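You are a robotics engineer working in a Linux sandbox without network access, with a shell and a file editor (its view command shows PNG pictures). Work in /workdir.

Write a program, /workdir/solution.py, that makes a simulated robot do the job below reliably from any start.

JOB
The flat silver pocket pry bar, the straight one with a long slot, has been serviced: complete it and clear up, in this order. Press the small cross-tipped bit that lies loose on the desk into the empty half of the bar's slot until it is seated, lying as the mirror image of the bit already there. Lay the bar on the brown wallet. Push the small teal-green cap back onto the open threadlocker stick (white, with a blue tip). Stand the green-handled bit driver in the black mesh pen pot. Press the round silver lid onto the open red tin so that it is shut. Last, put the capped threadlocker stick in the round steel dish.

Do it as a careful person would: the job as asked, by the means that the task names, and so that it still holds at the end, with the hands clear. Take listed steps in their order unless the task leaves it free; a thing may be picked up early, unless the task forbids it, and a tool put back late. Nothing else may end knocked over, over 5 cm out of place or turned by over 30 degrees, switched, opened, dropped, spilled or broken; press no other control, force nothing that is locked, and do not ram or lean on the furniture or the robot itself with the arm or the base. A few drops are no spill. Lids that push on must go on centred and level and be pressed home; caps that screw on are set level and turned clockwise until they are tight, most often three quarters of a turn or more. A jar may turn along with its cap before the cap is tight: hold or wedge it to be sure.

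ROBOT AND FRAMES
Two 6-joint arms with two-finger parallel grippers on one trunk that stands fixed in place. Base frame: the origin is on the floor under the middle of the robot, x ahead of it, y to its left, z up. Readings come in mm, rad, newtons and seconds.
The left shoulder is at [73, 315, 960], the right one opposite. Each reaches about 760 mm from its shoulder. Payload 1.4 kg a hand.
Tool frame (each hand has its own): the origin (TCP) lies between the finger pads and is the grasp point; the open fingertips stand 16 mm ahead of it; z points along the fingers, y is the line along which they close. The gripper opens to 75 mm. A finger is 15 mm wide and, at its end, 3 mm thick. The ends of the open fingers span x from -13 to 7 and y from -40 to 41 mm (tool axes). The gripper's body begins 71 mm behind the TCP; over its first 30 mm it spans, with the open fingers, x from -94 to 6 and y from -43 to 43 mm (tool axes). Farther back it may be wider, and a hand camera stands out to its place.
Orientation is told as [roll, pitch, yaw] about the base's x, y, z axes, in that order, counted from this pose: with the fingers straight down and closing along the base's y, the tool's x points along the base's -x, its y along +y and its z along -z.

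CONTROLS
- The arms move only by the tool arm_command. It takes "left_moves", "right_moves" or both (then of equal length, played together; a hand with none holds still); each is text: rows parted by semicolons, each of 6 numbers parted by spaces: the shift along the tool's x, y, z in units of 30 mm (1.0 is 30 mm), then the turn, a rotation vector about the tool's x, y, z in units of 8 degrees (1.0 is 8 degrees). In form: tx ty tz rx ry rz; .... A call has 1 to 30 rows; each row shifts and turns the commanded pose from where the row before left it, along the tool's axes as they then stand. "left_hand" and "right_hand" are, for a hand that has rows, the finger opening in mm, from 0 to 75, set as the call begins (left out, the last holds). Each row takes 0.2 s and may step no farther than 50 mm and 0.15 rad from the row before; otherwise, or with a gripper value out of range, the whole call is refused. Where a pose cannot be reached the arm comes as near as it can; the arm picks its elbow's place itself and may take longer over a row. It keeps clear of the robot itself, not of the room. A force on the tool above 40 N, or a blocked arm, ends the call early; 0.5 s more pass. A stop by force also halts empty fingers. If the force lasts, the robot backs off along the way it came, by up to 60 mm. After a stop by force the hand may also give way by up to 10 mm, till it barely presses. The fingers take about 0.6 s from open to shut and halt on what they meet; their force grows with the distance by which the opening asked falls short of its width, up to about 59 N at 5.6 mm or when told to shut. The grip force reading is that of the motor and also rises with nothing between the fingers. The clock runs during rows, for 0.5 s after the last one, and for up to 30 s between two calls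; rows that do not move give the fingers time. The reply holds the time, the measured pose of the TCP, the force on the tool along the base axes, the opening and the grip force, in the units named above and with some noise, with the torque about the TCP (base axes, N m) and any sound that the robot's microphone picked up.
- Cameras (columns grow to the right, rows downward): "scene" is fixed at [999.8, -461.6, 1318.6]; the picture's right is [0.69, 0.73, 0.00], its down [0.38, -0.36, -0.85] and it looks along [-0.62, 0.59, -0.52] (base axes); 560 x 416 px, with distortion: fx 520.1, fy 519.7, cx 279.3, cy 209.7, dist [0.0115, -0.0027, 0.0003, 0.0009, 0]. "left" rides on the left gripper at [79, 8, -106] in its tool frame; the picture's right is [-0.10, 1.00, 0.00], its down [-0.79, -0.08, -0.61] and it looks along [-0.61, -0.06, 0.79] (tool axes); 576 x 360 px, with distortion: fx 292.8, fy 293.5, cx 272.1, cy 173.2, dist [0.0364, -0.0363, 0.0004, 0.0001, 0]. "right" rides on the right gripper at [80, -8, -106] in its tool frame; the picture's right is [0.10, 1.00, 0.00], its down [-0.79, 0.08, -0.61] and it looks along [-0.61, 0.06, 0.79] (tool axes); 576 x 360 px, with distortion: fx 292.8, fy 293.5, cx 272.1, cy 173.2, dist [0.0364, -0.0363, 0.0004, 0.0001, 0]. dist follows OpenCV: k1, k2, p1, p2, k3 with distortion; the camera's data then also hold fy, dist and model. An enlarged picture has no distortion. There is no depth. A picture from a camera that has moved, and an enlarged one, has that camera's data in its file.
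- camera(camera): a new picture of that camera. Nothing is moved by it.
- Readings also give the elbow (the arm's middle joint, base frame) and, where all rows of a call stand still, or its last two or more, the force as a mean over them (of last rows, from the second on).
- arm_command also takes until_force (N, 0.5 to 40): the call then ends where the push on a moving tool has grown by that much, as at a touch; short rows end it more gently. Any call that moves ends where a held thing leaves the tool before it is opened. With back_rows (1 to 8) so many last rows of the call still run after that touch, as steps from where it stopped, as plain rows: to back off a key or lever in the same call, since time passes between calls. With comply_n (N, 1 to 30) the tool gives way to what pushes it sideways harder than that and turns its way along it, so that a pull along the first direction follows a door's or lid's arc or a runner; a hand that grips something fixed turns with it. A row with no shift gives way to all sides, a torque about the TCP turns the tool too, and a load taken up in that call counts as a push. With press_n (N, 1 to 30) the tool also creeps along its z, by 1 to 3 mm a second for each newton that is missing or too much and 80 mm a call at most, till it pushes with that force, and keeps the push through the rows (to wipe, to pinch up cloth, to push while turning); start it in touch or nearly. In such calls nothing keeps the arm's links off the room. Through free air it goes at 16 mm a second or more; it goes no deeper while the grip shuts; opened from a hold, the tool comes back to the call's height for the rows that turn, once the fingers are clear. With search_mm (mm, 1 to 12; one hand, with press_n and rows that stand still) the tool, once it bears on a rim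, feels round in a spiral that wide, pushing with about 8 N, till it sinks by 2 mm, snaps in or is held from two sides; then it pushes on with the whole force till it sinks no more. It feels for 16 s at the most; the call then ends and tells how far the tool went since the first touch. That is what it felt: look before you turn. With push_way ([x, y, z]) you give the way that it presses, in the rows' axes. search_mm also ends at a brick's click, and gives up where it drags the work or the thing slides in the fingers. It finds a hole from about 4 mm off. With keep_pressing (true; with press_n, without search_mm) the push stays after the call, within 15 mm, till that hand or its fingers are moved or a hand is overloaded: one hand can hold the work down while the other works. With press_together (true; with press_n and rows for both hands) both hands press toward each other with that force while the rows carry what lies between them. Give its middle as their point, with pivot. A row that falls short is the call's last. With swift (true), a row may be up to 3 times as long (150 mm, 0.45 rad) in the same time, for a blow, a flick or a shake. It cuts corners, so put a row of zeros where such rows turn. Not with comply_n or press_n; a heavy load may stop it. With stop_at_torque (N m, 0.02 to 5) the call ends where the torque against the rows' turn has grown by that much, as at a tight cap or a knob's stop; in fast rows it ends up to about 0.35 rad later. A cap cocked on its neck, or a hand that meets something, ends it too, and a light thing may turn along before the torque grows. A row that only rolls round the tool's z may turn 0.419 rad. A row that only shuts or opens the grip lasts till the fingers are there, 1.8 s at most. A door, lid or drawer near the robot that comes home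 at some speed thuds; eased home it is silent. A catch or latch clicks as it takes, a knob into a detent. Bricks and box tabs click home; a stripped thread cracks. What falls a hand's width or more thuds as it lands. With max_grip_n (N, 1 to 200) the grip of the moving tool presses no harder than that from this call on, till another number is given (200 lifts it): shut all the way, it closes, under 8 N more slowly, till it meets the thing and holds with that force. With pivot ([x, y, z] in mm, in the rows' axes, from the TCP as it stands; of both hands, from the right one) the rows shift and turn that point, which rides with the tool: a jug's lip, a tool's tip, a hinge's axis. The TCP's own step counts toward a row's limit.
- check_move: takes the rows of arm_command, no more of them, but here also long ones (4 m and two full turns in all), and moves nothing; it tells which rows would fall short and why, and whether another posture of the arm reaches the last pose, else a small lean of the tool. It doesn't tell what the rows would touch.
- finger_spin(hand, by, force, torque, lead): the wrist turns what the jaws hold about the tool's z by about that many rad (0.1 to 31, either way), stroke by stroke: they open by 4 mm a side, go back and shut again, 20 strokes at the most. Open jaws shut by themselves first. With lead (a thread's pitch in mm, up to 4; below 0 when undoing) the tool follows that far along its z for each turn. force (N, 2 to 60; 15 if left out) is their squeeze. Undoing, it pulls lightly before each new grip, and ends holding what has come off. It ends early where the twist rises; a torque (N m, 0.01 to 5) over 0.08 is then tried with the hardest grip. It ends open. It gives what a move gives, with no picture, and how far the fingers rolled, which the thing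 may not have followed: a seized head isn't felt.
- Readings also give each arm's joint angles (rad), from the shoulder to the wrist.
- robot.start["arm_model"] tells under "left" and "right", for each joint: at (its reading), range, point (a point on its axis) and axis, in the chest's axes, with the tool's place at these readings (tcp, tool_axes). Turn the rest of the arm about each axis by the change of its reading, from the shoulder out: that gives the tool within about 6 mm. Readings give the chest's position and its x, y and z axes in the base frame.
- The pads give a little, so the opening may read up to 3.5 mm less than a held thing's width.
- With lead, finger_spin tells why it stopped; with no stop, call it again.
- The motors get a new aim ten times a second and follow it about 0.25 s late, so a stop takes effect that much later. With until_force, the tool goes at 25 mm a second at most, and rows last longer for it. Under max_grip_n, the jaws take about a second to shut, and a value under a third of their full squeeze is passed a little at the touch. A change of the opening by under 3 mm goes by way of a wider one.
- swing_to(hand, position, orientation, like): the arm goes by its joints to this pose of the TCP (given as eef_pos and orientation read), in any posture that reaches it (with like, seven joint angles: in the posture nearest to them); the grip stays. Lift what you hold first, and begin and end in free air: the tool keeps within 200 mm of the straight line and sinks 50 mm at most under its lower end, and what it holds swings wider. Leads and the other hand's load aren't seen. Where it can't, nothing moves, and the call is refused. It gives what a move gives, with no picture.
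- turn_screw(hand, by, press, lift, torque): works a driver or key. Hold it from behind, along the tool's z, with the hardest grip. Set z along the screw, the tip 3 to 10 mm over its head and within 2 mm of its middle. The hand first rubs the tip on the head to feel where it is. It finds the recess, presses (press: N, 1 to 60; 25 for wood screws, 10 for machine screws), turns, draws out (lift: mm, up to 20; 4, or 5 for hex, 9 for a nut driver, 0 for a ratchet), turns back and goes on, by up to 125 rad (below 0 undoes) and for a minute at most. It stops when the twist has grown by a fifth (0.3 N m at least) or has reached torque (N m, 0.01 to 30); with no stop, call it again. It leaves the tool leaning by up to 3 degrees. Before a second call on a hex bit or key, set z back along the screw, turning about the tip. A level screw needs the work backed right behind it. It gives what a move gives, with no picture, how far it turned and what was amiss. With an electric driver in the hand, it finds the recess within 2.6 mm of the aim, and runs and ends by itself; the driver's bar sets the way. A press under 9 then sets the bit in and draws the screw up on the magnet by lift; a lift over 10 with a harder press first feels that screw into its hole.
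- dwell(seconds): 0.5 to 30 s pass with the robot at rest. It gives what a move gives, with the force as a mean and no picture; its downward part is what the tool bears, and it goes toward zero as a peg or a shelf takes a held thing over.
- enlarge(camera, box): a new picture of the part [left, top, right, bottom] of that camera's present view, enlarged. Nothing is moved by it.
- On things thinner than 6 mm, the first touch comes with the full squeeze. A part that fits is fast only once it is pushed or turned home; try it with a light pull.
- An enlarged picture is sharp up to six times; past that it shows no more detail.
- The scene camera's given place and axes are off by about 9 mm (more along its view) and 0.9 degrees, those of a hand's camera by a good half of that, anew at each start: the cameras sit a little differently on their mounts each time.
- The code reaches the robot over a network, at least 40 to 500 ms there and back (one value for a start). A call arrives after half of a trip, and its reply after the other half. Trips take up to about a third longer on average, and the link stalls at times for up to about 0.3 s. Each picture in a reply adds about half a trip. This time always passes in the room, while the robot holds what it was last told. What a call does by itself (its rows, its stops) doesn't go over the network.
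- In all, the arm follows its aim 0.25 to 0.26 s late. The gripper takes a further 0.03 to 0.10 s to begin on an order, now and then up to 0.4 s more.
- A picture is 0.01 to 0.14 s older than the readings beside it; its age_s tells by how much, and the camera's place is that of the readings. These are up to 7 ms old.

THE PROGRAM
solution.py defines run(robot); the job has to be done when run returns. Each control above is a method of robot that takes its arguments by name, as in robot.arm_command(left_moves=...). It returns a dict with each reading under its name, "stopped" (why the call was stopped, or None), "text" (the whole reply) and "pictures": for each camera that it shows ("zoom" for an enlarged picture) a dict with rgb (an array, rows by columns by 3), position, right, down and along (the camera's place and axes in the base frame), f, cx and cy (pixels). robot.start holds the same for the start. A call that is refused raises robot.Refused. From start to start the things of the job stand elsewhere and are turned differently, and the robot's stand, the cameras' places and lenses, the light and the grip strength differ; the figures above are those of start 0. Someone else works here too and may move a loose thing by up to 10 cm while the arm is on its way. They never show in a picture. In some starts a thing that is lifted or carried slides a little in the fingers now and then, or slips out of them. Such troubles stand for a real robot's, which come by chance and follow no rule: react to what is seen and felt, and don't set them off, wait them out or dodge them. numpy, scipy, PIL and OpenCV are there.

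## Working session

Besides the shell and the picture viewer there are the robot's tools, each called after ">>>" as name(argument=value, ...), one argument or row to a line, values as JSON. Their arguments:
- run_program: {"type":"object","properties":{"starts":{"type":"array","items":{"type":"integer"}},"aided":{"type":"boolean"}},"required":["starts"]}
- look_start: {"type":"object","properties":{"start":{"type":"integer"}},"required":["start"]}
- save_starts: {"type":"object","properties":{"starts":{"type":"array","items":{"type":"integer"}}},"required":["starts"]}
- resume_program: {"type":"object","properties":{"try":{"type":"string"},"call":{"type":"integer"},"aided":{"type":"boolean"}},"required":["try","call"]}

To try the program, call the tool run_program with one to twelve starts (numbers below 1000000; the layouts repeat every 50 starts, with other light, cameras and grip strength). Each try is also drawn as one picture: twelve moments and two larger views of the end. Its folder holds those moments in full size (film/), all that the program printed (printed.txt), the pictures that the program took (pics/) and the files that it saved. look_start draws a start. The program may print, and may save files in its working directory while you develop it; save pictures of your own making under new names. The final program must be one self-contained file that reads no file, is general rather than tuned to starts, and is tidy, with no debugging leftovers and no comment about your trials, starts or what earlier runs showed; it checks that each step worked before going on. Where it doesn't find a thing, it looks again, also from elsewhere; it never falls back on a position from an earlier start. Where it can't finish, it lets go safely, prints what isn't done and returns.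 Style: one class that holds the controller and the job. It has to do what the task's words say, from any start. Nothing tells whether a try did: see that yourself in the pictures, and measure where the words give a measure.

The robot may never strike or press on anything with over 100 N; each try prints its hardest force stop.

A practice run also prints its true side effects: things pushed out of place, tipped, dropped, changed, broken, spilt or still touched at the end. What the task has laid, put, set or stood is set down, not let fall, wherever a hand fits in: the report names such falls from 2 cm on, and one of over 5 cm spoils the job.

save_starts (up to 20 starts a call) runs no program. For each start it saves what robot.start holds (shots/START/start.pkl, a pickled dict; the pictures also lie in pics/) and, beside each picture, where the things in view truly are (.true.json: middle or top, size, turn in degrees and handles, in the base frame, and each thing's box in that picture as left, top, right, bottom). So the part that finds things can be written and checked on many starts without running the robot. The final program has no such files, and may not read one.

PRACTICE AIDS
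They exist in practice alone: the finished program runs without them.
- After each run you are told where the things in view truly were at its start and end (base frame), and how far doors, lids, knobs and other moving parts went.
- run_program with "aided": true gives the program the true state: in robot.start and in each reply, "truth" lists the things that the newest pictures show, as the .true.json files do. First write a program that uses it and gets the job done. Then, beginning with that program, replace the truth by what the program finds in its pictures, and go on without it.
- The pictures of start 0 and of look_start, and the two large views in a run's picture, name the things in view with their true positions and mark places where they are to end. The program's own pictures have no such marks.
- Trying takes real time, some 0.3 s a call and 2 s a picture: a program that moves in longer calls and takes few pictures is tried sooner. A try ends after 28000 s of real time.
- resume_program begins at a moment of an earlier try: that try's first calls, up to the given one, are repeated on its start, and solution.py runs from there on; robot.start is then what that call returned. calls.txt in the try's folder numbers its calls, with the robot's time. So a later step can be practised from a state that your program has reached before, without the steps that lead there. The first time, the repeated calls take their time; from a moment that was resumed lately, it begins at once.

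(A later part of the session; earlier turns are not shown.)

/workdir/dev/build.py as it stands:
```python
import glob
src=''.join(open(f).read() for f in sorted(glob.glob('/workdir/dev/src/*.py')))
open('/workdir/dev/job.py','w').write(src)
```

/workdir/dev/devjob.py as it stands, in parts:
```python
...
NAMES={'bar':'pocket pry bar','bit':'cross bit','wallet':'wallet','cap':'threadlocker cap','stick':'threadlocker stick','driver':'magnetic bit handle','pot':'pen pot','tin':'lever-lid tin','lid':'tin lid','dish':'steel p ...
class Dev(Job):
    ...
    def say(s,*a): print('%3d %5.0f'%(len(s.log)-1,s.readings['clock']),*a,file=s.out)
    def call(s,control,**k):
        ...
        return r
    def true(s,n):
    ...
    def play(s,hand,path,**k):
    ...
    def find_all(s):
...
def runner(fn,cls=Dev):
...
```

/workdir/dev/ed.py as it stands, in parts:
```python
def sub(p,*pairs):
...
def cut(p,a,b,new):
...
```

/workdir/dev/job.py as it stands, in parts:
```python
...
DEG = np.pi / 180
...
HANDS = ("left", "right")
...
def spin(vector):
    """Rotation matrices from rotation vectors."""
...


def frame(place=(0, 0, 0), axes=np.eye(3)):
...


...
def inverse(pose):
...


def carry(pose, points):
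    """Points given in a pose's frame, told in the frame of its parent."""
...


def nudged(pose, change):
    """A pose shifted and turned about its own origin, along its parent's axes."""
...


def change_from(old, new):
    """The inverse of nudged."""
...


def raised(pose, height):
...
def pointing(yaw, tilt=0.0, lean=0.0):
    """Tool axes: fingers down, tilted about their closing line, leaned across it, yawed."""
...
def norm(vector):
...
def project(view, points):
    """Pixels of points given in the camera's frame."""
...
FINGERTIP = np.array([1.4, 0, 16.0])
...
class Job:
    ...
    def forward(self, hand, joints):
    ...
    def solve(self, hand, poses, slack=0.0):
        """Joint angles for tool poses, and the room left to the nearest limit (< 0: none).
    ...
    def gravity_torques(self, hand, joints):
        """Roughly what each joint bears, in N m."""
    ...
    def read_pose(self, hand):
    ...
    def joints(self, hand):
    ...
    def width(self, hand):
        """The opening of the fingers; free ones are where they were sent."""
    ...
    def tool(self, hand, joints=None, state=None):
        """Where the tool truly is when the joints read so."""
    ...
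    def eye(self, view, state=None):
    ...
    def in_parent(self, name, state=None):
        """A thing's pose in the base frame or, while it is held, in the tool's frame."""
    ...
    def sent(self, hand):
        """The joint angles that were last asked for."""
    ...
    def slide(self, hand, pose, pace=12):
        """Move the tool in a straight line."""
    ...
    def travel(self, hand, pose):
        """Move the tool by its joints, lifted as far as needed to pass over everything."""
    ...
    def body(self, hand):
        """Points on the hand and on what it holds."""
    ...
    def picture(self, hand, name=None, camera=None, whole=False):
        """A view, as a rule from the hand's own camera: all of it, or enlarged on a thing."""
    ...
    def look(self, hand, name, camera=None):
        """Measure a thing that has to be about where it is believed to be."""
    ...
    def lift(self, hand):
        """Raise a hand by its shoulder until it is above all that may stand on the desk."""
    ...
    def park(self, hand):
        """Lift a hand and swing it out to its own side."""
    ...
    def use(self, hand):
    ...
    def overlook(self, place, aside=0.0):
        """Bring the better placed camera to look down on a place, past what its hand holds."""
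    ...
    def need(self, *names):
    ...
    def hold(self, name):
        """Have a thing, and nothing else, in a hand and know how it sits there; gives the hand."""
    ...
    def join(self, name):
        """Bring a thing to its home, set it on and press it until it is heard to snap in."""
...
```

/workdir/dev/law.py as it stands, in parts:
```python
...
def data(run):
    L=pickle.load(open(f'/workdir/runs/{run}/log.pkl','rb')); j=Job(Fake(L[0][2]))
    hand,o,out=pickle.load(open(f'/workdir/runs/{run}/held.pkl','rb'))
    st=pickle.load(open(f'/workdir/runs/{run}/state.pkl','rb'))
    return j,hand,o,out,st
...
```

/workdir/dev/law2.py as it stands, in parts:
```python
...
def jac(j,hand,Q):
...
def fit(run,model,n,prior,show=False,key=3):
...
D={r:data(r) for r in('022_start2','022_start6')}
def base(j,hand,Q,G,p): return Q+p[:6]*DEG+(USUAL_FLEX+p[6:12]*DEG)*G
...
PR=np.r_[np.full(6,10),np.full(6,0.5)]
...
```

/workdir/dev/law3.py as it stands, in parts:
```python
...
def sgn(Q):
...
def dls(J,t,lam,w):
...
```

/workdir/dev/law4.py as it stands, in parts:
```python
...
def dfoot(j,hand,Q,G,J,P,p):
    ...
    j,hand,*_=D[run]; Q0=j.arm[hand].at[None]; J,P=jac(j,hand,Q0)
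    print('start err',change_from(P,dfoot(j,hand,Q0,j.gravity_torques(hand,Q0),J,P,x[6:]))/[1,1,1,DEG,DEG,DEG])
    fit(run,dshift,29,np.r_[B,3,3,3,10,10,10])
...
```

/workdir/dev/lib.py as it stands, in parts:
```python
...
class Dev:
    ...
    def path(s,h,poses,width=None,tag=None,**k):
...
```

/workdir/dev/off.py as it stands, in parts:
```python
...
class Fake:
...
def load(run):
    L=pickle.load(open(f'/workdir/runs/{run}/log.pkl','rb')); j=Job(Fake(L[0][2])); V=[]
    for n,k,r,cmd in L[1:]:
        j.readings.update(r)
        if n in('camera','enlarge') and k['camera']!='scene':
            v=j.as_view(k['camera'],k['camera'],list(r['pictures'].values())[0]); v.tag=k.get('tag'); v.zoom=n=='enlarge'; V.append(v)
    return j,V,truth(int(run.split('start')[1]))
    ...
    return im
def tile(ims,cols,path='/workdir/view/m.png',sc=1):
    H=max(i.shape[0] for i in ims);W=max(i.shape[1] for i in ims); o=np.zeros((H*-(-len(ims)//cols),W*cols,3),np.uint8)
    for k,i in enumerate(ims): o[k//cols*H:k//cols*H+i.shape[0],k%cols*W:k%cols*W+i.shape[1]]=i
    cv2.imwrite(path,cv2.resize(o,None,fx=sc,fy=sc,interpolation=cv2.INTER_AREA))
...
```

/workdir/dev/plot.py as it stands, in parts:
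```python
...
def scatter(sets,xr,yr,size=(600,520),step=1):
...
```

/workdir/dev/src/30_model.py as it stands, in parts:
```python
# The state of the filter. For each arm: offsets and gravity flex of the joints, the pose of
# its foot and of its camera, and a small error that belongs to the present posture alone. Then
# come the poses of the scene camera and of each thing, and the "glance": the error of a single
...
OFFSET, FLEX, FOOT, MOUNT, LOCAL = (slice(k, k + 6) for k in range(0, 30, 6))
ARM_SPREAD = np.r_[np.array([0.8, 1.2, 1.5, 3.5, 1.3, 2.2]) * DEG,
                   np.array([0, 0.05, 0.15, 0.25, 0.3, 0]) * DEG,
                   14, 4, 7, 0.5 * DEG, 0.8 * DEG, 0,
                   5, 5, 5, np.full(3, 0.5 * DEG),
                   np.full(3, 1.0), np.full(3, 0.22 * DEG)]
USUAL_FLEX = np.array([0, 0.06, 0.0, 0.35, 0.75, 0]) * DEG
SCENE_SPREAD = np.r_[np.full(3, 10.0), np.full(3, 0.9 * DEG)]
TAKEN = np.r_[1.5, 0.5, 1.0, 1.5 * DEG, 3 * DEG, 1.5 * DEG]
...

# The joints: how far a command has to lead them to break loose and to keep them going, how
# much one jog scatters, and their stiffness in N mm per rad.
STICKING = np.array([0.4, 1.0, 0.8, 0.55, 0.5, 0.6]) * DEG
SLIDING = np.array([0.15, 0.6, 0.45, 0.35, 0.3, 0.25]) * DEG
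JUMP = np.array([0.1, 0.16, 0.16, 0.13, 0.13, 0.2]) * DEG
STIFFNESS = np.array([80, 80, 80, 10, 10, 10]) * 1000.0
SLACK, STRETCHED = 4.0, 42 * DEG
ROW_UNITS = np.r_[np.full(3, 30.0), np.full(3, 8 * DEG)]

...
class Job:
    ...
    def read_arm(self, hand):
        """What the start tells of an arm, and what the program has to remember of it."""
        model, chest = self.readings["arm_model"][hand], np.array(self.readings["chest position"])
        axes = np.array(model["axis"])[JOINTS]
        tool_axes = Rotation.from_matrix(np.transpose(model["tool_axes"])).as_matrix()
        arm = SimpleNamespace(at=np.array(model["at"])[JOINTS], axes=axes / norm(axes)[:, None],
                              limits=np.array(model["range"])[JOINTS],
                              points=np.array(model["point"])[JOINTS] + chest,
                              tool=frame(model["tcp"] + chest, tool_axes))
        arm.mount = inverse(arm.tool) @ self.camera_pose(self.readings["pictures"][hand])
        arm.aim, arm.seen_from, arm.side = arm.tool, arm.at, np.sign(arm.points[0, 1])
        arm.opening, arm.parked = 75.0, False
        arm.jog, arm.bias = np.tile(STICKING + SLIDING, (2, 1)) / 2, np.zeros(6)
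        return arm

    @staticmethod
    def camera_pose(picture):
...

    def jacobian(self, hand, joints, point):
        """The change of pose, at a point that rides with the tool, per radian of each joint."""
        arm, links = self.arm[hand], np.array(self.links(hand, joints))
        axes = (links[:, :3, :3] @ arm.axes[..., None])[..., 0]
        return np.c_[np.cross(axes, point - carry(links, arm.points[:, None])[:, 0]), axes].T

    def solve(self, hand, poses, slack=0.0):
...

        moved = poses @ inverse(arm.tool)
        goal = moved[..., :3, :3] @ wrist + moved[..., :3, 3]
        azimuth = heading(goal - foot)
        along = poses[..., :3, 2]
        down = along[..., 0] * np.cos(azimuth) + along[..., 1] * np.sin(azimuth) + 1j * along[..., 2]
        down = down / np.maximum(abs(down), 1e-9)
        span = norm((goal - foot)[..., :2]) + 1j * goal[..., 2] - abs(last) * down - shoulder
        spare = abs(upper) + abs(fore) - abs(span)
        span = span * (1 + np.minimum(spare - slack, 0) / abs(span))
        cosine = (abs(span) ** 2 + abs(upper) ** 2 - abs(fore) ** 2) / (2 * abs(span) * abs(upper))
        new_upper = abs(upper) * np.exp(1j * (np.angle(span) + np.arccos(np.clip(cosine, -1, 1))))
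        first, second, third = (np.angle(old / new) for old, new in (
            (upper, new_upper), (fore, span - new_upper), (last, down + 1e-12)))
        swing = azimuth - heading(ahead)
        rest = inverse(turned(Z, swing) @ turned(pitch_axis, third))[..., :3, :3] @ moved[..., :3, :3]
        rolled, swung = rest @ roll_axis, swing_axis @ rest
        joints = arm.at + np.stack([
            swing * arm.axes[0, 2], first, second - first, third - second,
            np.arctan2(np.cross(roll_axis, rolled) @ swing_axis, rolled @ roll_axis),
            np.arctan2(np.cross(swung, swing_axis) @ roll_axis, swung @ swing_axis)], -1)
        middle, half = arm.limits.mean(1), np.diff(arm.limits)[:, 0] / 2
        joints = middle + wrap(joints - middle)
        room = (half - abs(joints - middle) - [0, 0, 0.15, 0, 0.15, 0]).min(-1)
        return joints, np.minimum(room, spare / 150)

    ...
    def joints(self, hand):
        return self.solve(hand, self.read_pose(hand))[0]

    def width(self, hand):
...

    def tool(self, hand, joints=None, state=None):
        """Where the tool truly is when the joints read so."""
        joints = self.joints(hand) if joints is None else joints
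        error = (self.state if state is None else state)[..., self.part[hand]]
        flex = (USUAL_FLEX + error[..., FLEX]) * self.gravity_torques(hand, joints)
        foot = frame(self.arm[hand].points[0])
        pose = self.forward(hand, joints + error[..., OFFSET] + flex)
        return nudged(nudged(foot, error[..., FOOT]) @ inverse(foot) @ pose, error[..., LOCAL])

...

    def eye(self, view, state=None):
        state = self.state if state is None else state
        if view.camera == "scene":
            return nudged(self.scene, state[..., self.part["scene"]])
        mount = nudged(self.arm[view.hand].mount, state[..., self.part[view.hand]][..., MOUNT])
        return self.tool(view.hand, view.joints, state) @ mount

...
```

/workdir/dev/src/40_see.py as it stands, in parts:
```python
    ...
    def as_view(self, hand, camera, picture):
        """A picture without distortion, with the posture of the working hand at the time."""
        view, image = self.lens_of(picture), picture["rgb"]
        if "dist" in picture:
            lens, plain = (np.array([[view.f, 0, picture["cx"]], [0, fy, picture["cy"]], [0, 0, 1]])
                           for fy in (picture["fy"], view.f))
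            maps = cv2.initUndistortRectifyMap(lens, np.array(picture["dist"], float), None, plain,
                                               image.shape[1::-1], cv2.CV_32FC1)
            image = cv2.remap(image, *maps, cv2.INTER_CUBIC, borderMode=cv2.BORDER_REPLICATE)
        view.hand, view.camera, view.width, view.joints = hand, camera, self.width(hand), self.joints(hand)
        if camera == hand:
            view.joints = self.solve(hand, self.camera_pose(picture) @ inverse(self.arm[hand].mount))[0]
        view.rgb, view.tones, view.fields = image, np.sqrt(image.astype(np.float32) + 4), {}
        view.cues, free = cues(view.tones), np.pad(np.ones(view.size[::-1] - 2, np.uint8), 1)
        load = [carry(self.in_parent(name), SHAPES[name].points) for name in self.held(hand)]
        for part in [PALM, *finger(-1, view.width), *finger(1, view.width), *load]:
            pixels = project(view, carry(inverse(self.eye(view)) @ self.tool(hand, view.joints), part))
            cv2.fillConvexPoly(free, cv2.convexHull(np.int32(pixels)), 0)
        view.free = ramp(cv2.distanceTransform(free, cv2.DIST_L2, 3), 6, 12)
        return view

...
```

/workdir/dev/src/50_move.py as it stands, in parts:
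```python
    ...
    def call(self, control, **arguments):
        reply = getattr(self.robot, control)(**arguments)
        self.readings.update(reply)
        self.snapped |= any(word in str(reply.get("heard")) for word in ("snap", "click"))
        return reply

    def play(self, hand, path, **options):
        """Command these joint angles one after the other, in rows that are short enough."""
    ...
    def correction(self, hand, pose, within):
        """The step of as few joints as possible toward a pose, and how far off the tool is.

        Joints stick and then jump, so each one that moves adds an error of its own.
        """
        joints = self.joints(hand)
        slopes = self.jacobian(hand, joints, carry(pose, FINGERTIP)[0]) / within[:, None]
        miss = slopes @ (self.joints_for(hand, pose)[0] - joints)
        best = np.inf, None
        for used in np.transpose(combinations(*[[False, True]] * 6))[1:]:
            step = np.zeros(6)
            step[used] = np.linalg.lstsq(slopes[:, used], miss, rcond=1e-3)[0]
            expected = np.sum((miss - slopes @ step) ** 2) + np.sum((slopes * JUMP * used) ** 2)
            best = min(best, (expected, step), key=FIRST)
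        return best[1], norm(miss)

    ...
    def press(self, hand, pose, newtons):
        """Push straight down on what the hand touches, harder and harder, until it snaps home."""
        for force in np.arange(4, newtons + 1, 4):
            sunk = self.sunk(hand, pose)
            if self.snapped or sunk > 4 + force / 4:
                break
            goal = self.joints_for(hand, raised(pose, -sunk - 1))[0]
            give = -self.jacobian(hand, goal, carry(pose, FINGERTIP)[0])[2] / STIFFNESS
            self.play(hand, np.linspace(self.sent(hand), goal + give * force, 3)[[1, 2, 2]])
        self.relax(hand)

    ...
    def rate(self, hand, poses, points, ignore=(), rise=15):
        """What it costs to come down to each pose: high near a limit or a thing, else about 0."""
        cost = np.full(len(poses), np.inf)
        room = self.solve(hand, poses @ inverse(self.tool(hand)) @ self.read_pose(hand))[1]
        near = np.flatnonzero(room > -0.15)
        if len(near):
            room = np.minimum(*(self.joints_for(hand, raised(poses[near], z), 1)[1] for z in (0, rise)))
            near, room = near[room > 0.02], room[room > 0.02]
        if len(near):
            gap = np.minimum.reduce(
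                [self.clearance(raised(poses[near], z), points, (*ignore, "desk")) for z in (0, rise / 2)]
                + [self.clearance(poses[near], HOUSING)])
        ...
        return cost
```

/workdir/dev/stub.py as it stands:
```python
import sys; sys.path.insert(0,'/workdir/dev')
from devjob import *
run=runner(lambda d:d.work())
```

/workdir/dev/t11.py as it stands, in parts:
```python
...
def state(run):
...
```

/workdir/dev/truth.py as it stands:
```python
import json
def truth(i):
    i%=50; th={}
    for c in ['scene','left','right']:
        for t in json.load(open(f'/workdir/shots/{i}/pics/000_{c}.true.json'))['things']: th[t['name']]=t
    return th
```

```bash
cd /workdir/dev; python - <<'E'
from off import *
for s in range(20):
    T=truth(s); print(s,T['tin lid']['centre'],T['lever-lid tin']['centre'],T['pocket pry bar']['centre'])
E
cat > /workdir/solution.py <<'E'
import sys; sys.path.insert(0,'/workdir/dev')
from devjob import *
def fn(d):
    d.find_all(); d.need('bar'); hand=d.overlook(d.pose('bar')[:3,3]); H=[]
    d.slide(hand,raised(d.tool(hand),-90))
    d.look(hand,'bar')
    for k in range(6):
        q0=d.sent(hand)
        for a in [1.5,*np.arange(1.2,-1.6,-0.3),*np.arange(-1.2,1.3,0.3),0,0.6,-0.3,-0.9,0]:
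            if k>0 and k!=4 and k!=5 and False: continue
            q=q0+np.eye(6)[k]*a*DEG; d.play(hand,[q,q])
            v=d.picture(hand); H.append((k,q,d.joints(hand),v.joints,v.rgb,d.readings[hand+'_joint angles']))
    pickle.dump((hand,H),open('hyst.pkl','wb'))
    name='lid'; d.need(name,'tin'); hand=d.hold(name); out=[]; rng=np.random.default_rng(1); arm=d.arm[hand]
    o=carry(d.in_parent(name),np.array([0,0,3.5]))[0]; d.lift(hand)
    while len(out)<60:
        az=rng.uniform(-45,45)*DEG; r=rng.uniform(230,740); z=rng.uniform(885,1000) if len(out)%2 else 890
        pose=pointing(az+rng.normal()*35*DEG,rng.choice([0,0,10,20,40,60,85])*DEG,rng.normal()*5*DEG); pose[:3,3]=[60+r*np.cos(az),arm.points[0,1]+r*np.sin(az),z]
        q,room=d.solve(hand,pose)
        if room<0.03 or carry(pose,d.body(hand))[:,2].min()<865 or pose[0,3]<280: continue
        if q[2]>60*DEG and rng.random()<.5: continue
        try: d.travel(hand,d.tool(hand,q))
        except Setback as e: d.say(e); continue
        t0=dict(d.T[NAMES[name]]); d.call('dwell',seconds=2.0)
        out.append((d.joints(hand),d.read_pose(hand),t0,dict(d.T[NAMES[name]]),d.tool(hand),d.width(hand)))
        if len(out)%10==0: d.picture(hand)
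    pickle.dump((hand,o,out),open('held.pkl','wb'))
run=runner(fn)
E
```

```text
0 [276.0, 177.0, 764.0] [384.0, 211.0, 789.0] [530.0, 460.0, 764.0]
1 [346.0, 106.0, 764.0] [437.0, 3.0, 789.0] [475.0, 263.0, 764.0]
2 [320.0, 230.0, 764.0] [352.0, 125.0, 789.0] [618.0, 250.0, 764.0]
3 [346.0, 177.0, 764.0] [357.0, 12.0, 789.0] [482.0, 340.0, 764.0]Traceback (most recent call last):
  File "<stdin>", line 3, in <module>
KeyError: 'tin lid'
```

```bash
cd /workdir/dev; cat truth.py; python - <<'E'
from off import *
for s in range(20):
    T=truth(s); print(s,[T.get(n,{}).get('centre') for n in ('tin lid','lever-lid tin','pocket pry bar')])
E
```

```text
import json
def truth(i):
    i%=50; th={}
    for c in ['scene','left','right']:
        for t in json.load(open(f'/workdir/shots/{i}/pics/000_{c}.true.json'))['things']: th[t['name']]=t
    return th
0 [[276.0, 177.0, 764.0], [384.0, 211.0, 789.0], [530.0, 460.0, 764.0]]
1 [[346.0, 106.0, 764.0], [437.0, 3.0, 789.0], [475.0, 263.0, 764.0]]
2 [[320.0, 230.0, 764.0], [352.0, 125.0, 789.0], [618.0, 250.0, 764.0]]
3 [[346.0, 177.0, 764.0], [357.0, 12.0, 789.0], [482.0, 340.0, 764.0]]
4 [None, [468.0, 83.0, 789.0], [541.0, 400.0, 764.0]]
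5 [[276.0, 177.0, 764.0], [309.0, 84.0, 789.0], [412.0, 341.0, 764.0]]
6 [[370.0, 280.0, 764.0], [378.0, 83.0, 789.0], [601.0, 300.0, 764.0]]
7 [[370.0, 180.0, 764.0], [304.0, 75.0, 789.0], [616.0, 200.0, 764.0]]
8 [[346.0, 106.0, 764.0], [325.0, -13.0, 789.0], [494.0, 282.0, 764.0]]
9 [[311.0, 71.0, 764.0], [380.0, -25.0, 789.0], [460.0, 248.0, 764.0]]
10 [[276.0, 177.0, 764.0], [392.0, 61.0, 789.0], [424.0, 353.0, 764.0]]
11 [[240.0, 141.0, 764.0], [401.0, 28.0, 789.0], [453.0, 383.0, 764.0]]
12 [[311.0, 141.0, 764.0], [484.0, 93.0, 789.0], [514.0, 373.0, 764.0]]
13 [[311.0, 141.0, 764.0], [435.0, 107.0, 789.0], [557.0, 416.0, 764.0]]
14 [[276.0, 106.0, 764.0], [401.0, 97.0, 789.0], [486.0, 345.0, 764.0]]
15 [[311.0, 141.0, 764.0], [363.0, 9.0, 789.0], [460.0, 319.0, 764.0]]
16 [None, [480.0, 49.0, 789.0], [502.0, 361.0, 764.0]]
17 [[276.0, 106.0, 764.0], [373.0, 1.0, 789.0], [484.0, 342.0, 764.0]]
18 [[276.0, 177.0, 764.0], [353.0, 74.0, 789.0], [409.0, 338.0, 764.0]]
19 [[346.0, 106.0, 764.0], [284.0, 24.0, 789.0], [475.0, 263.0, 764.0]]
```

>>> run_program(
  starts=[0,8,12],
  aided=true,
)

```text
start 0: the program ran to its end; ended at 702 s after 476 calls; force stops 0; side effects: lever tin/cap is still touched; picture: runs/023_start0/film.png
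truly, at the start (base frame, mm): pocket pry bar middle [530.0, 460.0, 764.0], turned -47.0 degrees; wallet middle [559.0, 301.0, 769.0], turned 126.0 degrees; threadlocker stick middle [561.0, -23.0, 794.0], turned -52.0 degrees; magnetic bit handle middle [425.0, -75.0, 771.0], turned 25.0 degrees; pen pot middle [684.0, -133.0, 809.0], turned -46.0 degrees; lever-lid tin middle [384.0, 211.0, 789.0], turned -51.0 degrees; steel parts dish middle [691.0, 145.0, 781.0], turned 147.0 degrees; vernier calliper middle [124.0, 693.0, 763.0], turned -45.0 degrees; calliper slide middle [99.0, 734.0, 764.0], slid to -0.0 (shut 0.0, open 100.0); pry bar cover plate middle [522.0, 468.0, 768.0], turned -47.0 degrees; flat bit middle [523.0, 468.0, 766.0], turned -47.0 degrees; polishing cloth middle [353.0, 892.0, 761.0]; cross bit middle [459.0, 332.0, 763.0], turned -45.0 degrees; bunch of keys middle [629.0, 615.0, 763.0], turned -15.0 degrees; kitchen scale middle [109.0, 964.0, 769.0], turned -43.0 degrees; tin lid middle [276.0, 177.0, 764.0], turned -45.0 degrees
truly, at the end (base frame, mm): pocket pry bar middle [530.0, 460.0, 764.0], turned -47.0 degrees; wallet middle [559.0, 301.0, 769.0], turned 126.0 degrees; threadlocker stick middle [561.0, -23.0, 794.0], turned -52.0 degrees; magnetic bit handle middle [425.0, -75.0, 771.0], turned 25.0 degrees; pen pot middle [684.0, -133.0, 809.0], turned -46.0 degrees; lever-lid tin middle [384.0, 211.0, 789.0], turned -51.0 degrees; steel parts dish middle [691.0, 145.0, 781.0], turned 147.0 degrees; tin lid middle [392.0, 339.0, 959.0], turned 7.0 degrees; cross bit middle [459.0, 332.0, 763.0], turned -45.0 degrees; pry bar cover plate middle [522.0, 468.0, 768.0], turned -47.0 degrees; flat bit middle [523.0, 468.0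, 766.0], turned -47.0 degrees; threadlocker cap middle [622.0, 56.0, 772.0], turned -45.0 degrees; bunch of keys middle [629.0, 615.0, 763.0], turned -15.0 degrees; wristwatch middle [743.0, 474.0, 765.0], turned -48.0 degrees
truly, parts that move: calliper slide slides from 0 (shut) to 100 (open) mm: -0 at the start, -0 to -0 on the way, -0 at the end

start 8: the program ran to its end; ended at 626 s after 473 calls; force stops 0; side effects: none; picture: runs/023_start8/film.png
truly, at the start (base frame, mm): pocket pry bar middle [494.0, 282.0, 764.0], turned -47.0 degrees; wallet middle [535.0, 121.0, 769.0], turned 139.0 degrees; threadlocker stick middle [429.0, 7.0, 794.0], turned 7.0 degrees; magnetic bit handle middle [516.0, -202.0, 771.0], turned 71.0 degrees; pen pot middle [786.0, -260.0, 809.0], turned 79.0 degrees; lever-lid tin middle [325.0, -13.0, 789.0], turned 88.0 degrees; steel parts dish middle [721.0, 40.0, 781.0], turned -108.0 degrees; socket-end screw middle [453.0, 327.0, 767.0], turned -47.0 degrees; notch screw middle [470.0, 309.0, 767.0], turned -47.0 degrees; pry bar cover plate middle [486.0, 291.0, 768.0], turned -47.0 degrees; flat bit middle [487.0, 290.0, 766.0], turned -47.0 degrees; tip-end screw middle [527.0, 246.0, 767.0], turned -47.0 degrees; cross bit middle [423.0, 154.0, 763.0], turned -45.0 degrees; tin lid middle [346.0, 106.0, 764.0], turned -45.0 degrees; threadlocker cap middle [585.0, -122.0, 772.0], turned -45.0 degrees; bunch of keys middle [700.0, 544.0, 763.0], turned -15.0 degrees
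truly, at the end (base frame, mm): pocket pry bar middle [494.0, 282.0, 764.0], turned -47.0 degrees; wallet middle [535.0, 121.0, 769.0], turned 139.0 degrees; threadlocker stick middle [429.0, 7.0, 794.0], turned 7.0 degrees; magnetic bit handle middle [516.0, -202.0, 771.0], turned 71.0 degrees; pen pot middle [786.0, -260.0, 809.0], turned 79.0 degrees; lever-lid tin middle [325.0, -13.0, 789.0], turned 88.0 degrees; steel parts dish middle [721.0, 40.0, 781.0], turned -108.0 degrees; pry bar cover plate middle [486.0, 291.0, 768.0], turned -47.0 degrees; flat bit middle [487.0, 290.0, 766.0], turned -47.0 degrees; notch screw middle [470.0, 309.0, 767.0], turned -47.0 degrees; tip-end screw middle [527.0, 246.0, 767.0], turned -47.0 degrees; cross bit middle [423.0, 154.0, 763.0], turned -45.0 degrees; bunch of keys middle [700.0, 544.0, 763.0], turned -15.0 degrees; wristwatch middle [813.0, 403.0, 765.0], turned -48.0 degrees; torch middle [870.0, 474.0, 782.0], turned -41.0 degrees; size eight star bit middle [887.0, 134.0, 783.0], turned 45.0 degrees
truly, parts that move: calliper slide slides from 0 (shut) to 100 (open) mm: -0 at the start, -0 to -0 on the way, -0 at the end

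start 12: the program ran to its end; ended at 629 s after 475 calls; force stops 0; side effects: lever tin/cap is still touched; picture: runs/023_start12/film.png
truly, at the start (base frame, mm): pocket pry bar middle [514.0, 373.0, 764.0], turned -47.0 degrees; wallet middle [670.0, 312.0, 769.0], turned -39.0 degrees; threadlocker stick middle [520.0, -7.0, 794.0], turned 162.0 degrees; magnetic bit handle middle [458.0, -91.0, 771.0], turned 59.0 degrees; pen pot middle [738.0, -210.0, 809.0], turned -145.0 degrees; lever-lid tin middle [484.0, 93.0, 789.0], turned -35.0 degrees; steel parts dish middle [670.0, 57.0, 781.0], turned -48.0 degrees; vernier calliper middle [109.0, 606.0, 763.0], turned -45.0 degrees; calliper slide middle [84.0, 648.0, 764.0], slid to -0.0 (shut 0.0, open 100.0); pry bar cover plate middle [506.0, 381.0, 768.0], turned -47.0 degrees; polishing cloth middle [388.0, 857.0, 761.0]; threadlocker cap middle [606.0, -30.0, 772.0], turned -45.0 degrees; cross bit middle [443.0, 245.0, 763.0], turned -45.0 degrees; kitchen scale middle [93.0, 878.0, 769.0], turned -43.0 degrees; bunch of keys middle [665.0, 580.0, 763.0], turned -15.0 degrees; tin lid middle [311.0, 141.0, 764.0], turned -45.0 degrees
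truly, at the end (base frame, mm): pocket pry bar middle [514.0, 373.0, 764.0], turned -47.0 degrees; wallet middle [670.0, 312.0, 769.0], turned -39.0 degrees; threadlocker stick middle [520.0, -7.0, 794.0], turned 162.0 degrees; magnetic bit handle middle [458.0, -91.0, 771.0], turned 59.0 degrees; pen pot middle [738.0, -210.0, 809.0], turned -145.0 degrees; lever-lid tin middle [484.0, 93.0, 789.0], turned -35.0 degrees; steel parts dish middle [670.0, 57.0, 781.0], turned -48.0 degrees; tin lid middle [349.0, 377.0, 952.0], turned -32.0 degrees; pry bar cover plate middle [506.0, 381.0, 768.0], turned -47.0 degrees; vernier calliper middle [109.0, 606.0, 763.0], turned -45.0 degrees; calliper slide middle [84.0, 648.0, 764.0], slid to -0.0 (shut 0.0, open 100.0); bunch of keys middle [665.0, 580.0, 763.0], turned -15.0 degrees
truly, parts that move: calliper slide slides from 0 (shut) to 100 (open) mm: -0 at the start, -0 to -0 on the way, -0 at the end
```

```bash
cd /workdir; cp dev/stub.py solution.py; cat > dev/law5.py <<'E'
from law4 import *
import law2
B=np.r_[PR,50,50,50,np.ones(6),10,3]
for run in ('023_start0','023_start8','023_start12'):
    j,hand,o,out,st=data(run); n=len(out)
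    out=[x for x in out if x[5]>60]; print(n,len(out))
    if len(out)<15: continue
    if 'lid' not in st['anchor']: continue
    D[run]=(j,hand,o,out,st)
    x,r,Q=fit(run,dfoot,26,np.r_[B,3,3,3])
    Q0=j.arm[hand].at[None]; J,P=jac(j,hand,Q0)
    print('start err',change_from(P,dfoot(j,hand,Q0,j.gravity_torques(hand,Q0),J,P,x[6:]))/[1,1,1,DEG,DEG,DEG])
E
cat > dev/hyst.py <<'E'
from off import *
import matplotlib; matplotlib.use('Agg'); import matplotlib.pyplot as plt
fig,ax=plt.subplots(3,6,figsize=(18,8))
for r,run in enumerate(('023_start0','023_start8','023_start12')):
    L=pickle.load(open(f'/workdir/runs/{run}/log.pkl','rb')); j=Job(Fake(L[0][2])); st=pickle.load(open(f'/workdir/runs/{run}/state.pkl','rb'))
    hand,H=pickle.load(open(f'/workdir/runs/{run}/hyst.pkl','rb')); lens=j.lens[hand]; j.state=st['state']
    K=np.array([[lens.f,0,lens.centre[0]],[0,lens.f,lens.centre[1]],[0,0,1]])
    for k in range(6):
        S=[h for h in H if h[0]==k]; ref=S[0]; g=lambda h:cv2.cvtColor(h[4],cv2.COLOR_RGB2GRAY)
        mask=np.full((360,576),255,np.uint8); mask[230:]=0
        p0=cv2.goodFeaturesToTrack(g(ref),150,0.01,6,mask=mask)
        eye=lambda q:j.tool(hand,q)@j.arm[hand].mount
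        E0=eye(ref[3]); ray=(np.c_[(p0[:,0]-lens.centre)/lens.f,np.ones(len(p0))])@E0[:3,:3].T; W=E0[:3,3]+ray*((765-E0[2,3])/ray[:,2])[:,None]
        xs=[];ys=[]
        for h in S:
            pr=project(lens,carry(inverse(eye(h[3])),W)).astype(np.float32)
            p1,ok,_=cv2.calcOpticalFlowPyrLK(g(ref),g(h),p0,pr[:,None].copy(),flags=cv2.OPTFLOW_USE_INITIAL_FLOW,winSize=(15,15),maxLevel=1)
            d=(project(lens,carry(inverse(eye(h[3]+np.eye(6)[k]*DEG)),W))-pr); m=p1[:,0]-pr; ok=ok[:,0]>0
            w=ok*1.0
            for _ in range(5):
                a=np.sum(w*(d*m).sum(1))/np.sum(w*(d*d).sum(1)); w=ok/(1+(norm(m-a*d)/0.3)**2)
            xs.append((h[3][k]-ref[3][k])/DEG); ys.append(a)
        ax[r,k].plot(xs,ys,'.-'); ax[r,k].plot(xs[:1],ys[:1],'ro'); ax[r,k].set_ylim(-.6,.6); ax[r,k].grid()
plt.tight_layout(); plt.savefig('/workdir/view/m.png',dpi=80)
E
cd dev; python law5.py; python hyst.py
```

```text
60 60
023_start0 dfoot cost 43 rms [0.35 0.49 0.3 ] tilt 0.33 yaw 0.30
    [-1.62  0.09  1.16 12.18  0.47 43.59 -0.2   0.47  0.47  1.43 -1.14 -0.5   0.   -0.02  0.05 -0.16 -0.08 -0.    9.58  1.58 -1.34 -0.14 -0.05 -0.01 -0.03 -0.05 -0.07 -1.96 -0.    0.11 -1.32  0.02]
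start err [[ 5.46 -8.53 -3.18 -2.9  -0.29 -0.38]]
60 16
023_start8 dfoot cost 24 rms [0.4  0.62 0.37] tilt 0.34 yaw 1.05
    [-1.69  0.12  1.62  3.65 -0.16 49.14 -0.38  0.51  1.11  2.6  -1.9  -0.5   0.   -0.05 -0.02 -0.03 -0.01  0.   15.91  2.39  0.68 -0.12 -0.07 -0.02  0.07 -0.06  0.1  -1.91  0.    0.1  -0.69  0.03]
start err [[-1.26  0.44  0.48 -1.91  3.53 -0.03]]
60 60
023_start12 dfoot cost 41 rms [0.32 0.39 0.3 ] tilt 0.29 yaw 0.38
    [ 4.42  0.43  2.79 -2.26  0.2  57.23  0.03  0.57  0.25 -0.16  0.14 -1.53  0.   -0.02  0.02 -0.09 -0.14 -0.    1.64 -1.53 -0.19 -0.15 -0.04 -0.02 -0.01 -0.06 -0.07 -1.79 -0.   -0.04 -1.16 -0.  ]
start err [[ 1.31 -2.75 -2.06 -0.74 -0.29 -1.65]]Traceback (most recent call last):
  File "/workdir/dev/hyst.py", line 2, in <module>
    import matplotlib; matplotlib.use('Agg'); import matplotlib.pyplot as plt
    ^^^^^^^^^^^^^^^^^
ModuleNotFoundError: No module named 'matplotlib'
```

```bash
cd /workdir; cat dev/plot.py | head -30; cat > dev/law6.py <<'E'
from law4 import *
for run in ('023_start0','023_start8','023_start12'):
    j,hand,o,out,st=data(run); D[run]=(j,hand,o,[x for x in out if x[5]>60],st)
def fixed(j,hand,Q,G,J,P,p):
    f=frame(j.arm[hand].points[0])
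    return nudged(f,np.r_[0,0,0,p[21:24]*DEG])@inverse(f)@j.forward(hand,base(j,hand,Q,G,p)+sgn(Q)*p[15:21]*DEG+dls(J,p[12:15],10,200))
for run in D:
    x,r,Q=fit(run,fixed,24,np.r_[PR,50,50,50,np.ones(6),3,3,3]); j,hand,*_=D[run]
    p=x[6:].copy(); p[15:21]=0
    for Q0 in (j.arm[hand].at[None],np.array([[0,0.468,1.63,1.045,1.57,0]])):
        J,P=jac(j,hand,Q0); print('   err',Q0,change_from(P,fixed(j,hand,Q0,j.gravity_torques(hand,Q0),J,P,p))/[1,1,1,DEG,DEG,DEG])
print(j.gravity_torques(hand,Q0))
E
cd dev; python law6.py
```

```text
import numpy as np, cv2
def scatter(sets,xr,yr,size=(600,520),step=1):
    im=np.full((size[1],size[0],3),255,np.uint8)
    f=lambda p:(int((p[0]-xr[0])/(xr[1]-xr[0])*size[0]),int((yr[1]-p[1])/(yr[1]-yr[0])*size[1]))
    for x in np.arange(np.ceil(xr[0]/step)*step,xr[1],step): cv2.line(im,f((x,yr[0])),f((x,yr[1])),(215,)*3); cv2.putText(im,'%g'%round(x,2),(f((x,0))[0],size[1]-4),0,.4,(0,0,0))
    for y in np.arange(np.ceil(yr[0]/step)*step,yr[1],step): cv2.line(im,f((xr[0],y)),f((xr[1],y)),(215,)*3); cv2.putText(im,'%g'%round(y,2),(2,f((0,y))[1]),0,.4,(0,0,0))
    for P,c in sets:
        for p in P: cv2.circle(im,f(p),3,c,-1)
    return im
022_start2 fixed cost 52 rms [0.37 0.36 0.37] tilt 0.28 yaw 0.34
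    [ -1.65  -1.01   1.33  38.72   0.22  80.85   0.05  -0.09   0.49  -8.54  -0.48   2.92  -0.    -0.02   0.04  -0.15   0.17   0.   -31.56   5.32   4.14  -0.14   0.02  -0.01  -0.02  -0.05  -0.04  -0.14
  -1.02  -0.  ]
   err [[-0.    0.47  1.61  1.06  1.56 -0.01]] [[-0.21  1.44  0.63 -0.71 -8.47  2.83]]
   err [[0.   0.47 1.63 1.04 1.57 0.  ]] [[-0.2   1.27  0.36 -0.73 -8.49  2.83]]
022_start6 fixed cost 158 rms [0.78 0.64 0.46] tilt 0.36 yaw 1.60
    [-5.51 -0.24  1.99  7.75 -0.25 82.4  -0.04  0.07 -0.12  4.13  0.62  0.45  0.   -0.    0.05  0.05  0.02  0.   18.39 -1.94 -5.29 -0.16 -0.08 -0.   -0.03 -0.08 -0.15 -0.   -1.17  0.  ]
   err [[ 0.    0.47  1.63  1.04  1.58 -0.  ]] [[-0.4  -0.14  0.76  0.66  3.76  0.49]]
   err [[0.   0.47 1.63 1.04 1.57 0.  ]] [[-0.3  -0.21  0.94  0.65  3.75  0.48]]
023_start0 fixed cost 43 rms [0.36 0.49 0.3 ] tilt 0.33 yaw 0.30
    [-1.63  0.1   1.17 12.19  0.5  43.61 -0.2   0.48  0.47  1.42 -1.15 -0.48  0.   -0.02  0.05 -0.15 -0.08  0.    9.62  1.59 -1.3  -0.14 -0.05 -0.   -0.02 -0.05 -0.07  0.1  -1.33  0.02]
   err [[-0.87  0.47  1.63  1.04  1.58 -0.86]] [[ 4.53 -8.06 -3.5  -2.93 -0.22 -0.29]]
   err [[0.   0.47 1.63 1.04 1.57 0.  ]] [[-0.84 -0.05  0.53 -1.07  1.66 -0.24]]
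023_start8 fixed cost 25 rms [0.41 0.62 0.37] tilt 0.36 yaw 1.05
    [-1.69  0.12  1.62  3.66 -0.14 49.14 -0.38  0.52  1.08  2.6  -1.9  -0.51  0.   -0.05 -0.01 -0.04 -0.    0.   15.93  2.39  0.7  -0.12 -0.07 -0.02  0.07 -0.06  0.1   0.1  -0.69  0.03]
   err [[ 0.    0.46  1.61  1.06  1.58 -0.01]] [[-1.17 -0.18 -0.05 -1.83  3.52 -0.05]]
   err [[0.   0.47 1.63 1.04 1.57 0.  ]] [[-1.2  -0.25  0.22 -1.85  3.51 -0.03]]
023_start12 fixed cost 41 rms [0.32 0.39 0.3 ] tilt 0.29 yaw 0.38
    [ 4.42  0.44  2.79 -2.25  0.2  57.24  0.03  0.57  0.25 -0.16  0.14 -1.52  0.   -0.02  0.02 -0.09 -0.15 -0.    1.65 -1.54 -0.2  -0.15 -0.04 -0.02 -0.01 -0.06 -0.07 -0.04 -1.16 -0.  ]
   err [[-0.77  0.47  1.61  1.05  1.58 -0.76]] [[ 0.37 -2.07 -2.32 -0.74 -0.2  -1.57]]
   err [[0.   0.47 1.63 1.04 1.57 0.  ]] [[-0.23 -0.19  0.21  0.11 -0.01 -1.56]]
[[0.   9.53 5.51 0.17 0.   0.  ]]
```

```bash
cd /workdir/dev; python - <<'E'
s=open('hyst.py').read()
s=s.replace("import matplotlib; matplotlib.use('Agg'); import matplotlib.pyplot as plt\nfig,ax=plt.subplots(3,6,figsize=(18,8))","from plot import scatter\nims=[]")
s=s[:s.index("        ax[r,k].plot")]+'''        im=scatter([],(-3.2,0.6),(-0.3,0.5),(260,220),step=0.2 if False else 10); f=lambda x,y:(int((x+3.2)/3.8*260),int((0.5-y)/0.8*220))
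        for y in (-.2,0,.2,.4): cv2.line(im,f(-3.2,y),f(.6,y),(200,)*3)
        for a in range(len(xs)-1): cv2.arrowedLine(im,f(xs[a],ys[a]),f(xs[a+1],ys[a+1]),(255,0,0) if a<10 else (0,0,255) if a<19 else (0,150,0),1,cv2.LINE_AA,0,0.15)
        cv2.rectangle(im,(0,0),(259,219),(0,0,0)); ims.append(im)
tile(ims,6)
'''
open('hyst.py','w').write(s)
E
python hyst.py
```

```text
(no output)
```

View /workdir/view/m.png

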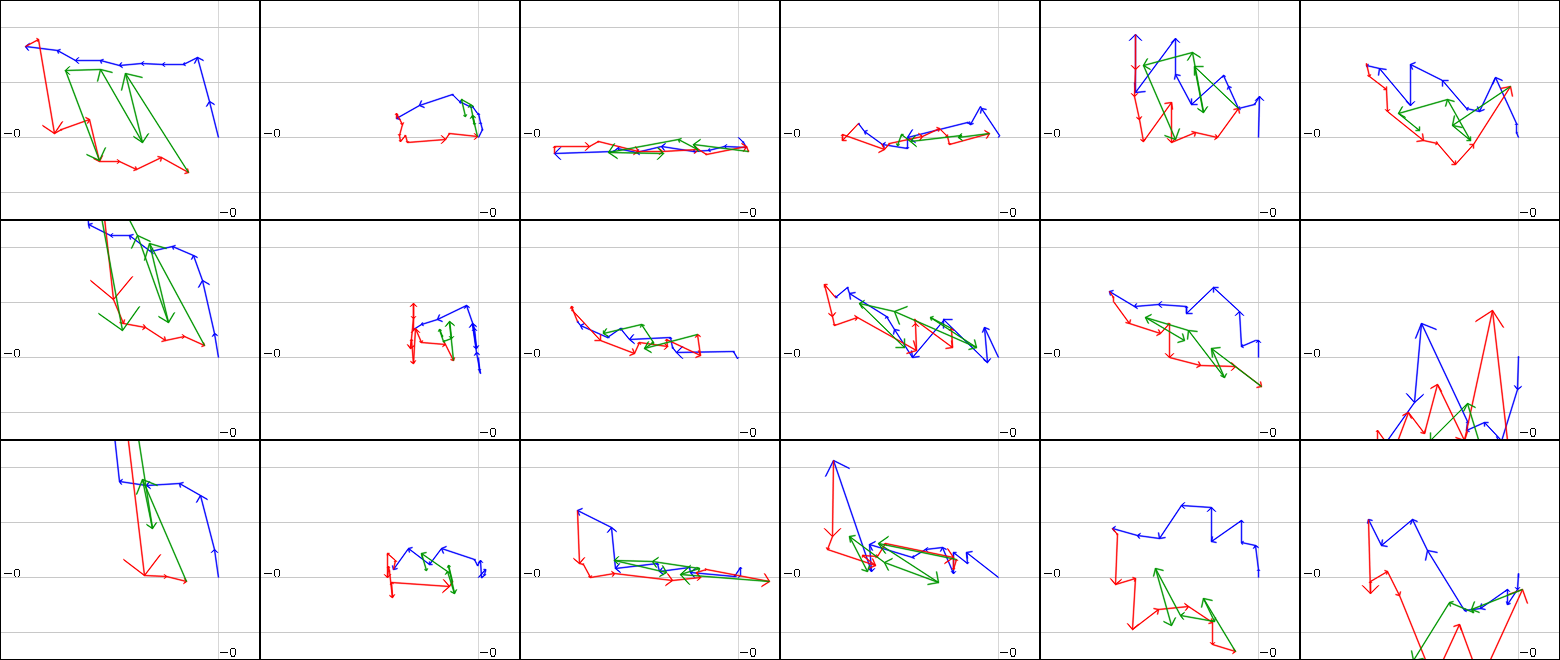

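```bash
cd /workdir/dev; cat ed.py; cp -r src /tmp/src_021; python - <<'E'
from ed import *
sub('30_model.py',
("""# The state of the filter. For each arm: offsets and gravity flex of the joints, the pose of
# its foot""","""

# ---------------------------------------------------------------- the robot

# The state of the filter. For each arm: offsets and gravity flex of the joints, the pose of
# its foot"""),
("""np.r_[np.array([0.8, 1.2, 1.5, 3.5, 1.3, 2.2]) * DEG,
                   np.array([0, 0.05, 0.15, 0.25, 0.3, 0]) * DEG,
                   14, 4, 7, 0.5 * DEG, 0.8 * DEG, 0,
                   5, 5, 5, np.full(3, 0.5 * DEG),
                   np.full(3, 1.0), np.full(3, 0.22 * DEG)]
USUAL_FLEX = np.array([0, 0.06, 0.0, 0.35, 0.75, 0]) * DEG
""","""np.r_[np.array([0.5, 0.6, 0.7, 4.0, 1.3, 2.2]) * DEG,
                   np.array([0, 0.025, 0.04, 0.12, 0.2, 0]) * DEG,
                   1.5, 1.5, 1.5, 0.2 * DEG, 0.4 * DEG, 0,
                   5, 5, 5, np.full(3, 0.5 * DEG),
                   np.full(3, 0.7), np.full(3, 0.16 * DEG)]
USUAL_FLEX = np.array([0, 0.06, 0.07, 0.26, 0.7, 0]) * DEG
USUAL_TILT = np.array([0, -1.1, 0]) * DEG
USUAL_POSTURE = np.array([0, 0.468, 1.63, 1.045, 1.57, 0])
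"""),
("""# The joints: how far a command has to lead them to break loose and to keep them going, how
# much one jog scatters, and their stiffness in N mm per rad.
STICKING = np.array([0.4, 1.0, 0.8, 0.55, 0.5, 0.6]) * DEG
SLIDING = np.array([0.15, 0.6, 0.45, 0.35, 0.3, 0.25]) * DEG
""","""# The joints: their play, how far a command has to lead them to break loose and to keep them
# going, how much one jog scatters, and their stiffness in N mm per rad.
PLAY = np.array([0.155, 0.05, 0.01, 0.02, 0.07, 0.08]) * DEG
STICKING = np.array([0.4, 1.0, 0.8, 0.55, 0.5, 0.6]) * DEG + PLAY
SLIDING = np.array([0.15, 0.6, 0.45, 0.35, 0.3, 0.25]) * DEG + PLAY
"""),
("SLACK, STRETCHED = 4.0, 42 * DEG\n","STRETCHED = 42 * DEG\n"),
("""        arm.jog, arm.bias = np.tile(STICKING + SLIDING, (2, 1)) / 2, np.zeros(6)
""","""        arm.jog, arm.bias = np.tile(STICKING + SLIDING, (2, 1)) / 2, np.zeros(6)
        arm.motors, arm.lag = arm.at, np.zeros(6)
"""),
("""    def jacobian(self, hand, joints, point):
        \"\"\"The change of pose, at a point that rides with the tool, per radian of each joint.\"\"\"
        arm, links = self.arm[hand], np.array(self.links(hand, joints))
        axes = (links[:, :3, :3] @ arm.axes[..., None])[..., 0]
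        return np.c_[np.cross(axes, point - carry(links, arm.points[:, None])[:, 0]), axes].T
""","""    def jacobian(self, hand, joints, spot=(0, 0, 0)):
        \"\"\"The change of pose, at a spot on the tool, per radian of each joint.\"\"\"
        arm, links = self.arm[hand], np.stack(self.links(hand, joints), -3)
        axes = (links[..., :3, :3] @ arm.axes[..., None])[..., 0]
        levers = carry(links[..., 5, :, :] @ arm.tool, np.array([spot])) - carry(links, arm.points[:, None])[..., 0, :]
        return np.swapaxes(np.concatenate([np.cross(axes, levers), axes], -1), -1, -2)
"""),
("""        spare = abs(upper) + abs(fore) - abs(span)
        span = span * (1 + np.minimum(spare - slack, 0) / abs(span))
""","""        spare = abs(upper) + abs(fore) - abs(span) - slack
        span = span * (1 + np.minimum(spare, 0) / abs(span))
"""),
("np.minimum(room, spare / 150)","np.minimum(room, (spare + 4) / 150)"),
("""        return self.solve(hand, self.read_pose(hand))[0]
""","""        \"\"\"The joint angles behind the play of the gears.\"\"\"
        return self.arm[hand].motors + self.arm[hand].lag
"""),
)
cut('30_model.py','    def tool(self, hand','    def eye(self','''    def bent(self, hand, joints, error, turns=0.0):
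        """The tool's pose on a tilted foot, with joints that are offset and give to their load."""
        flex = (USUAL_FLEX + error[..., FLEX]) * self.gravity_torques(hand, joints)
        foot = self.arm[hand].points[0]
        tilt = frame(foot, spin(USUAL_TILT + error[..., FOOT][..., 3:])) @ frame(-foot)
        return tilt @ self.forward(hand, joints + error[..., OFFSET] + flex + turns)

    def trim(self, hand, error):
        """The shift by which the arm is trimmed so that, in its usual posture, the tool's place reads true."""
        miss = self.forward(hand, USUAL_POSTURE) - self.bent(hand, USUAL_POSTURE, error)
        return miss[..., :3, 3] + error[..., FOOT][..., :3]

    def tool(self, hand, joints=None, state=None):
        """Where the tool truly is when the joints read so."""
        joints = self.joints(hand) if joints is None else joints
        error = (self.state if state is None else state)[..., self.part[hand]]
        slopes = self.jacobian(hand, joints) * np.repeat([1, 200], 3)[:, None]
        back = np.swapaxes(slopes, -1, -2)
        turns = np.linalg.solve(back @ slopes + 100 * np.eye(6), back[..., :3]) @ self.trim(hand, error)[..., None]
        return nudged(self.bent(hand, joints, error, turns[..., 0]), error[..., LOCAL])

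    def joints_for(self, hand, poses, rounds=4):
        """The readings at which the tool truly has these poses, and the room left."""
        wanted = poses @ inverse(self.tool(hand)) @ self.read_pose(hand)
        slack = 4 + 0.6 * norm(self.trim(hand, self.state[self.part[hand]]))
        for _ in range(rounds):
            joints = self.solve(hand, wanted, slack)[0]
            wanted = nudged(poses, change_from(self.tool(hand, joints), self.forward(hand, joints)))
        return self.solve(hand, wanted, slack)

''')
sub('40_see.py',("""            view.joints = self.solve(hand, self.camera_pose(picture) @ inverse(self.arm[hand].mount))[0]
""","""            tool = self.camera_pose(picture) @ inverse(self.arm[hand].mount)
            view.joints = self.solve(hand, tool)[0] + self.arm[hand].lag
"""))
sub('50_move.py',("""        self.readings.update(reply)
""","""        self.readings.update(reply)
        for hand, arm in self.arm.items():
            motors = self.solve(hand, self.read_pose(hand))[0]
            arm.motors, arm.lag = motors, np.clip(arm.lag + arm.motors - motors, -PLAY, PLAY)
"""),
("self.jacobian(hand, joints, carry(pose, FINGERTIP)[0])","self.jacobian(hand, joints, FINGERTIP)"),
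("self.jacobian(hand, goal, carry(pose, FINGERTIP)[0])","self.jacobian(hand, goal, FINGERTIP)"),
("raised(poses[near], z), 1)[1]","raised(poses[near], z), 2)[1]"))
E
cat > /workdir/solution.py <<'E'
import sys; sys.path.insert(0,'/workdir/dev')
from devjob import *
def fn(d):
  for hand in HANDS:
    d.park(HANDS[hand=='left']); d.lift(hand); arm=d.arm[hand]
    for r,z,yaw,tilt in [(200,800,0,0),(260,800,0,0),(260,900,0,0),(330,800,0,0),(400,800,0,0),(400,900,0,0),(500,800,0,0),(400,800,60,0),(400,800,-60,0),(400,800,0,50),(550,800,0,50),(300,900,60,0),(300,900,-60,0)]:
        aim=arm.aim; rows=[]
        for az in np.arange(20,108,3):
            a=-arm.side*az*DEG; p=pointing(a+arm.side*yaw*DEG,tilt*DEG); p[:3,3]=[60+r*np.cos(a),arm.points[0,1]+r*np.sin(a),z]
            rows.append(' '.join('%.4f'%v for v in change_from(np.eye(4),inverse(aim)@p)/ROW_UNITS)); aim=p
        try: t=d.robot.check_move(**{hand+'_moves':';'.join(rows)})['text']
        except Exception as e: t=repr(e)
        d.say(hand,r,z,yaw,tilt,(d.solve(hand,p)[0]/DEG).round(),t[:420])
run=runner(fn)
E
```

```text
def sub(p,*pairs):
    p='/workdir/dev/src/'+p if '/' not in p else p
    s=open(p).read()
    for a,b in pairs:
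        assert a in s,(p,a); s=s.replace(a,b)
    open(p,'w').write(s)
def cut(p,a,b,new):
    p='/workdir/dev/src/'+p if '/' not in p else p
    s=open(p).read(); i=s.index(a); k=s.index(b,i) if b else len(s); open(p,'w').write(s[:i]+new+s[k:])
```

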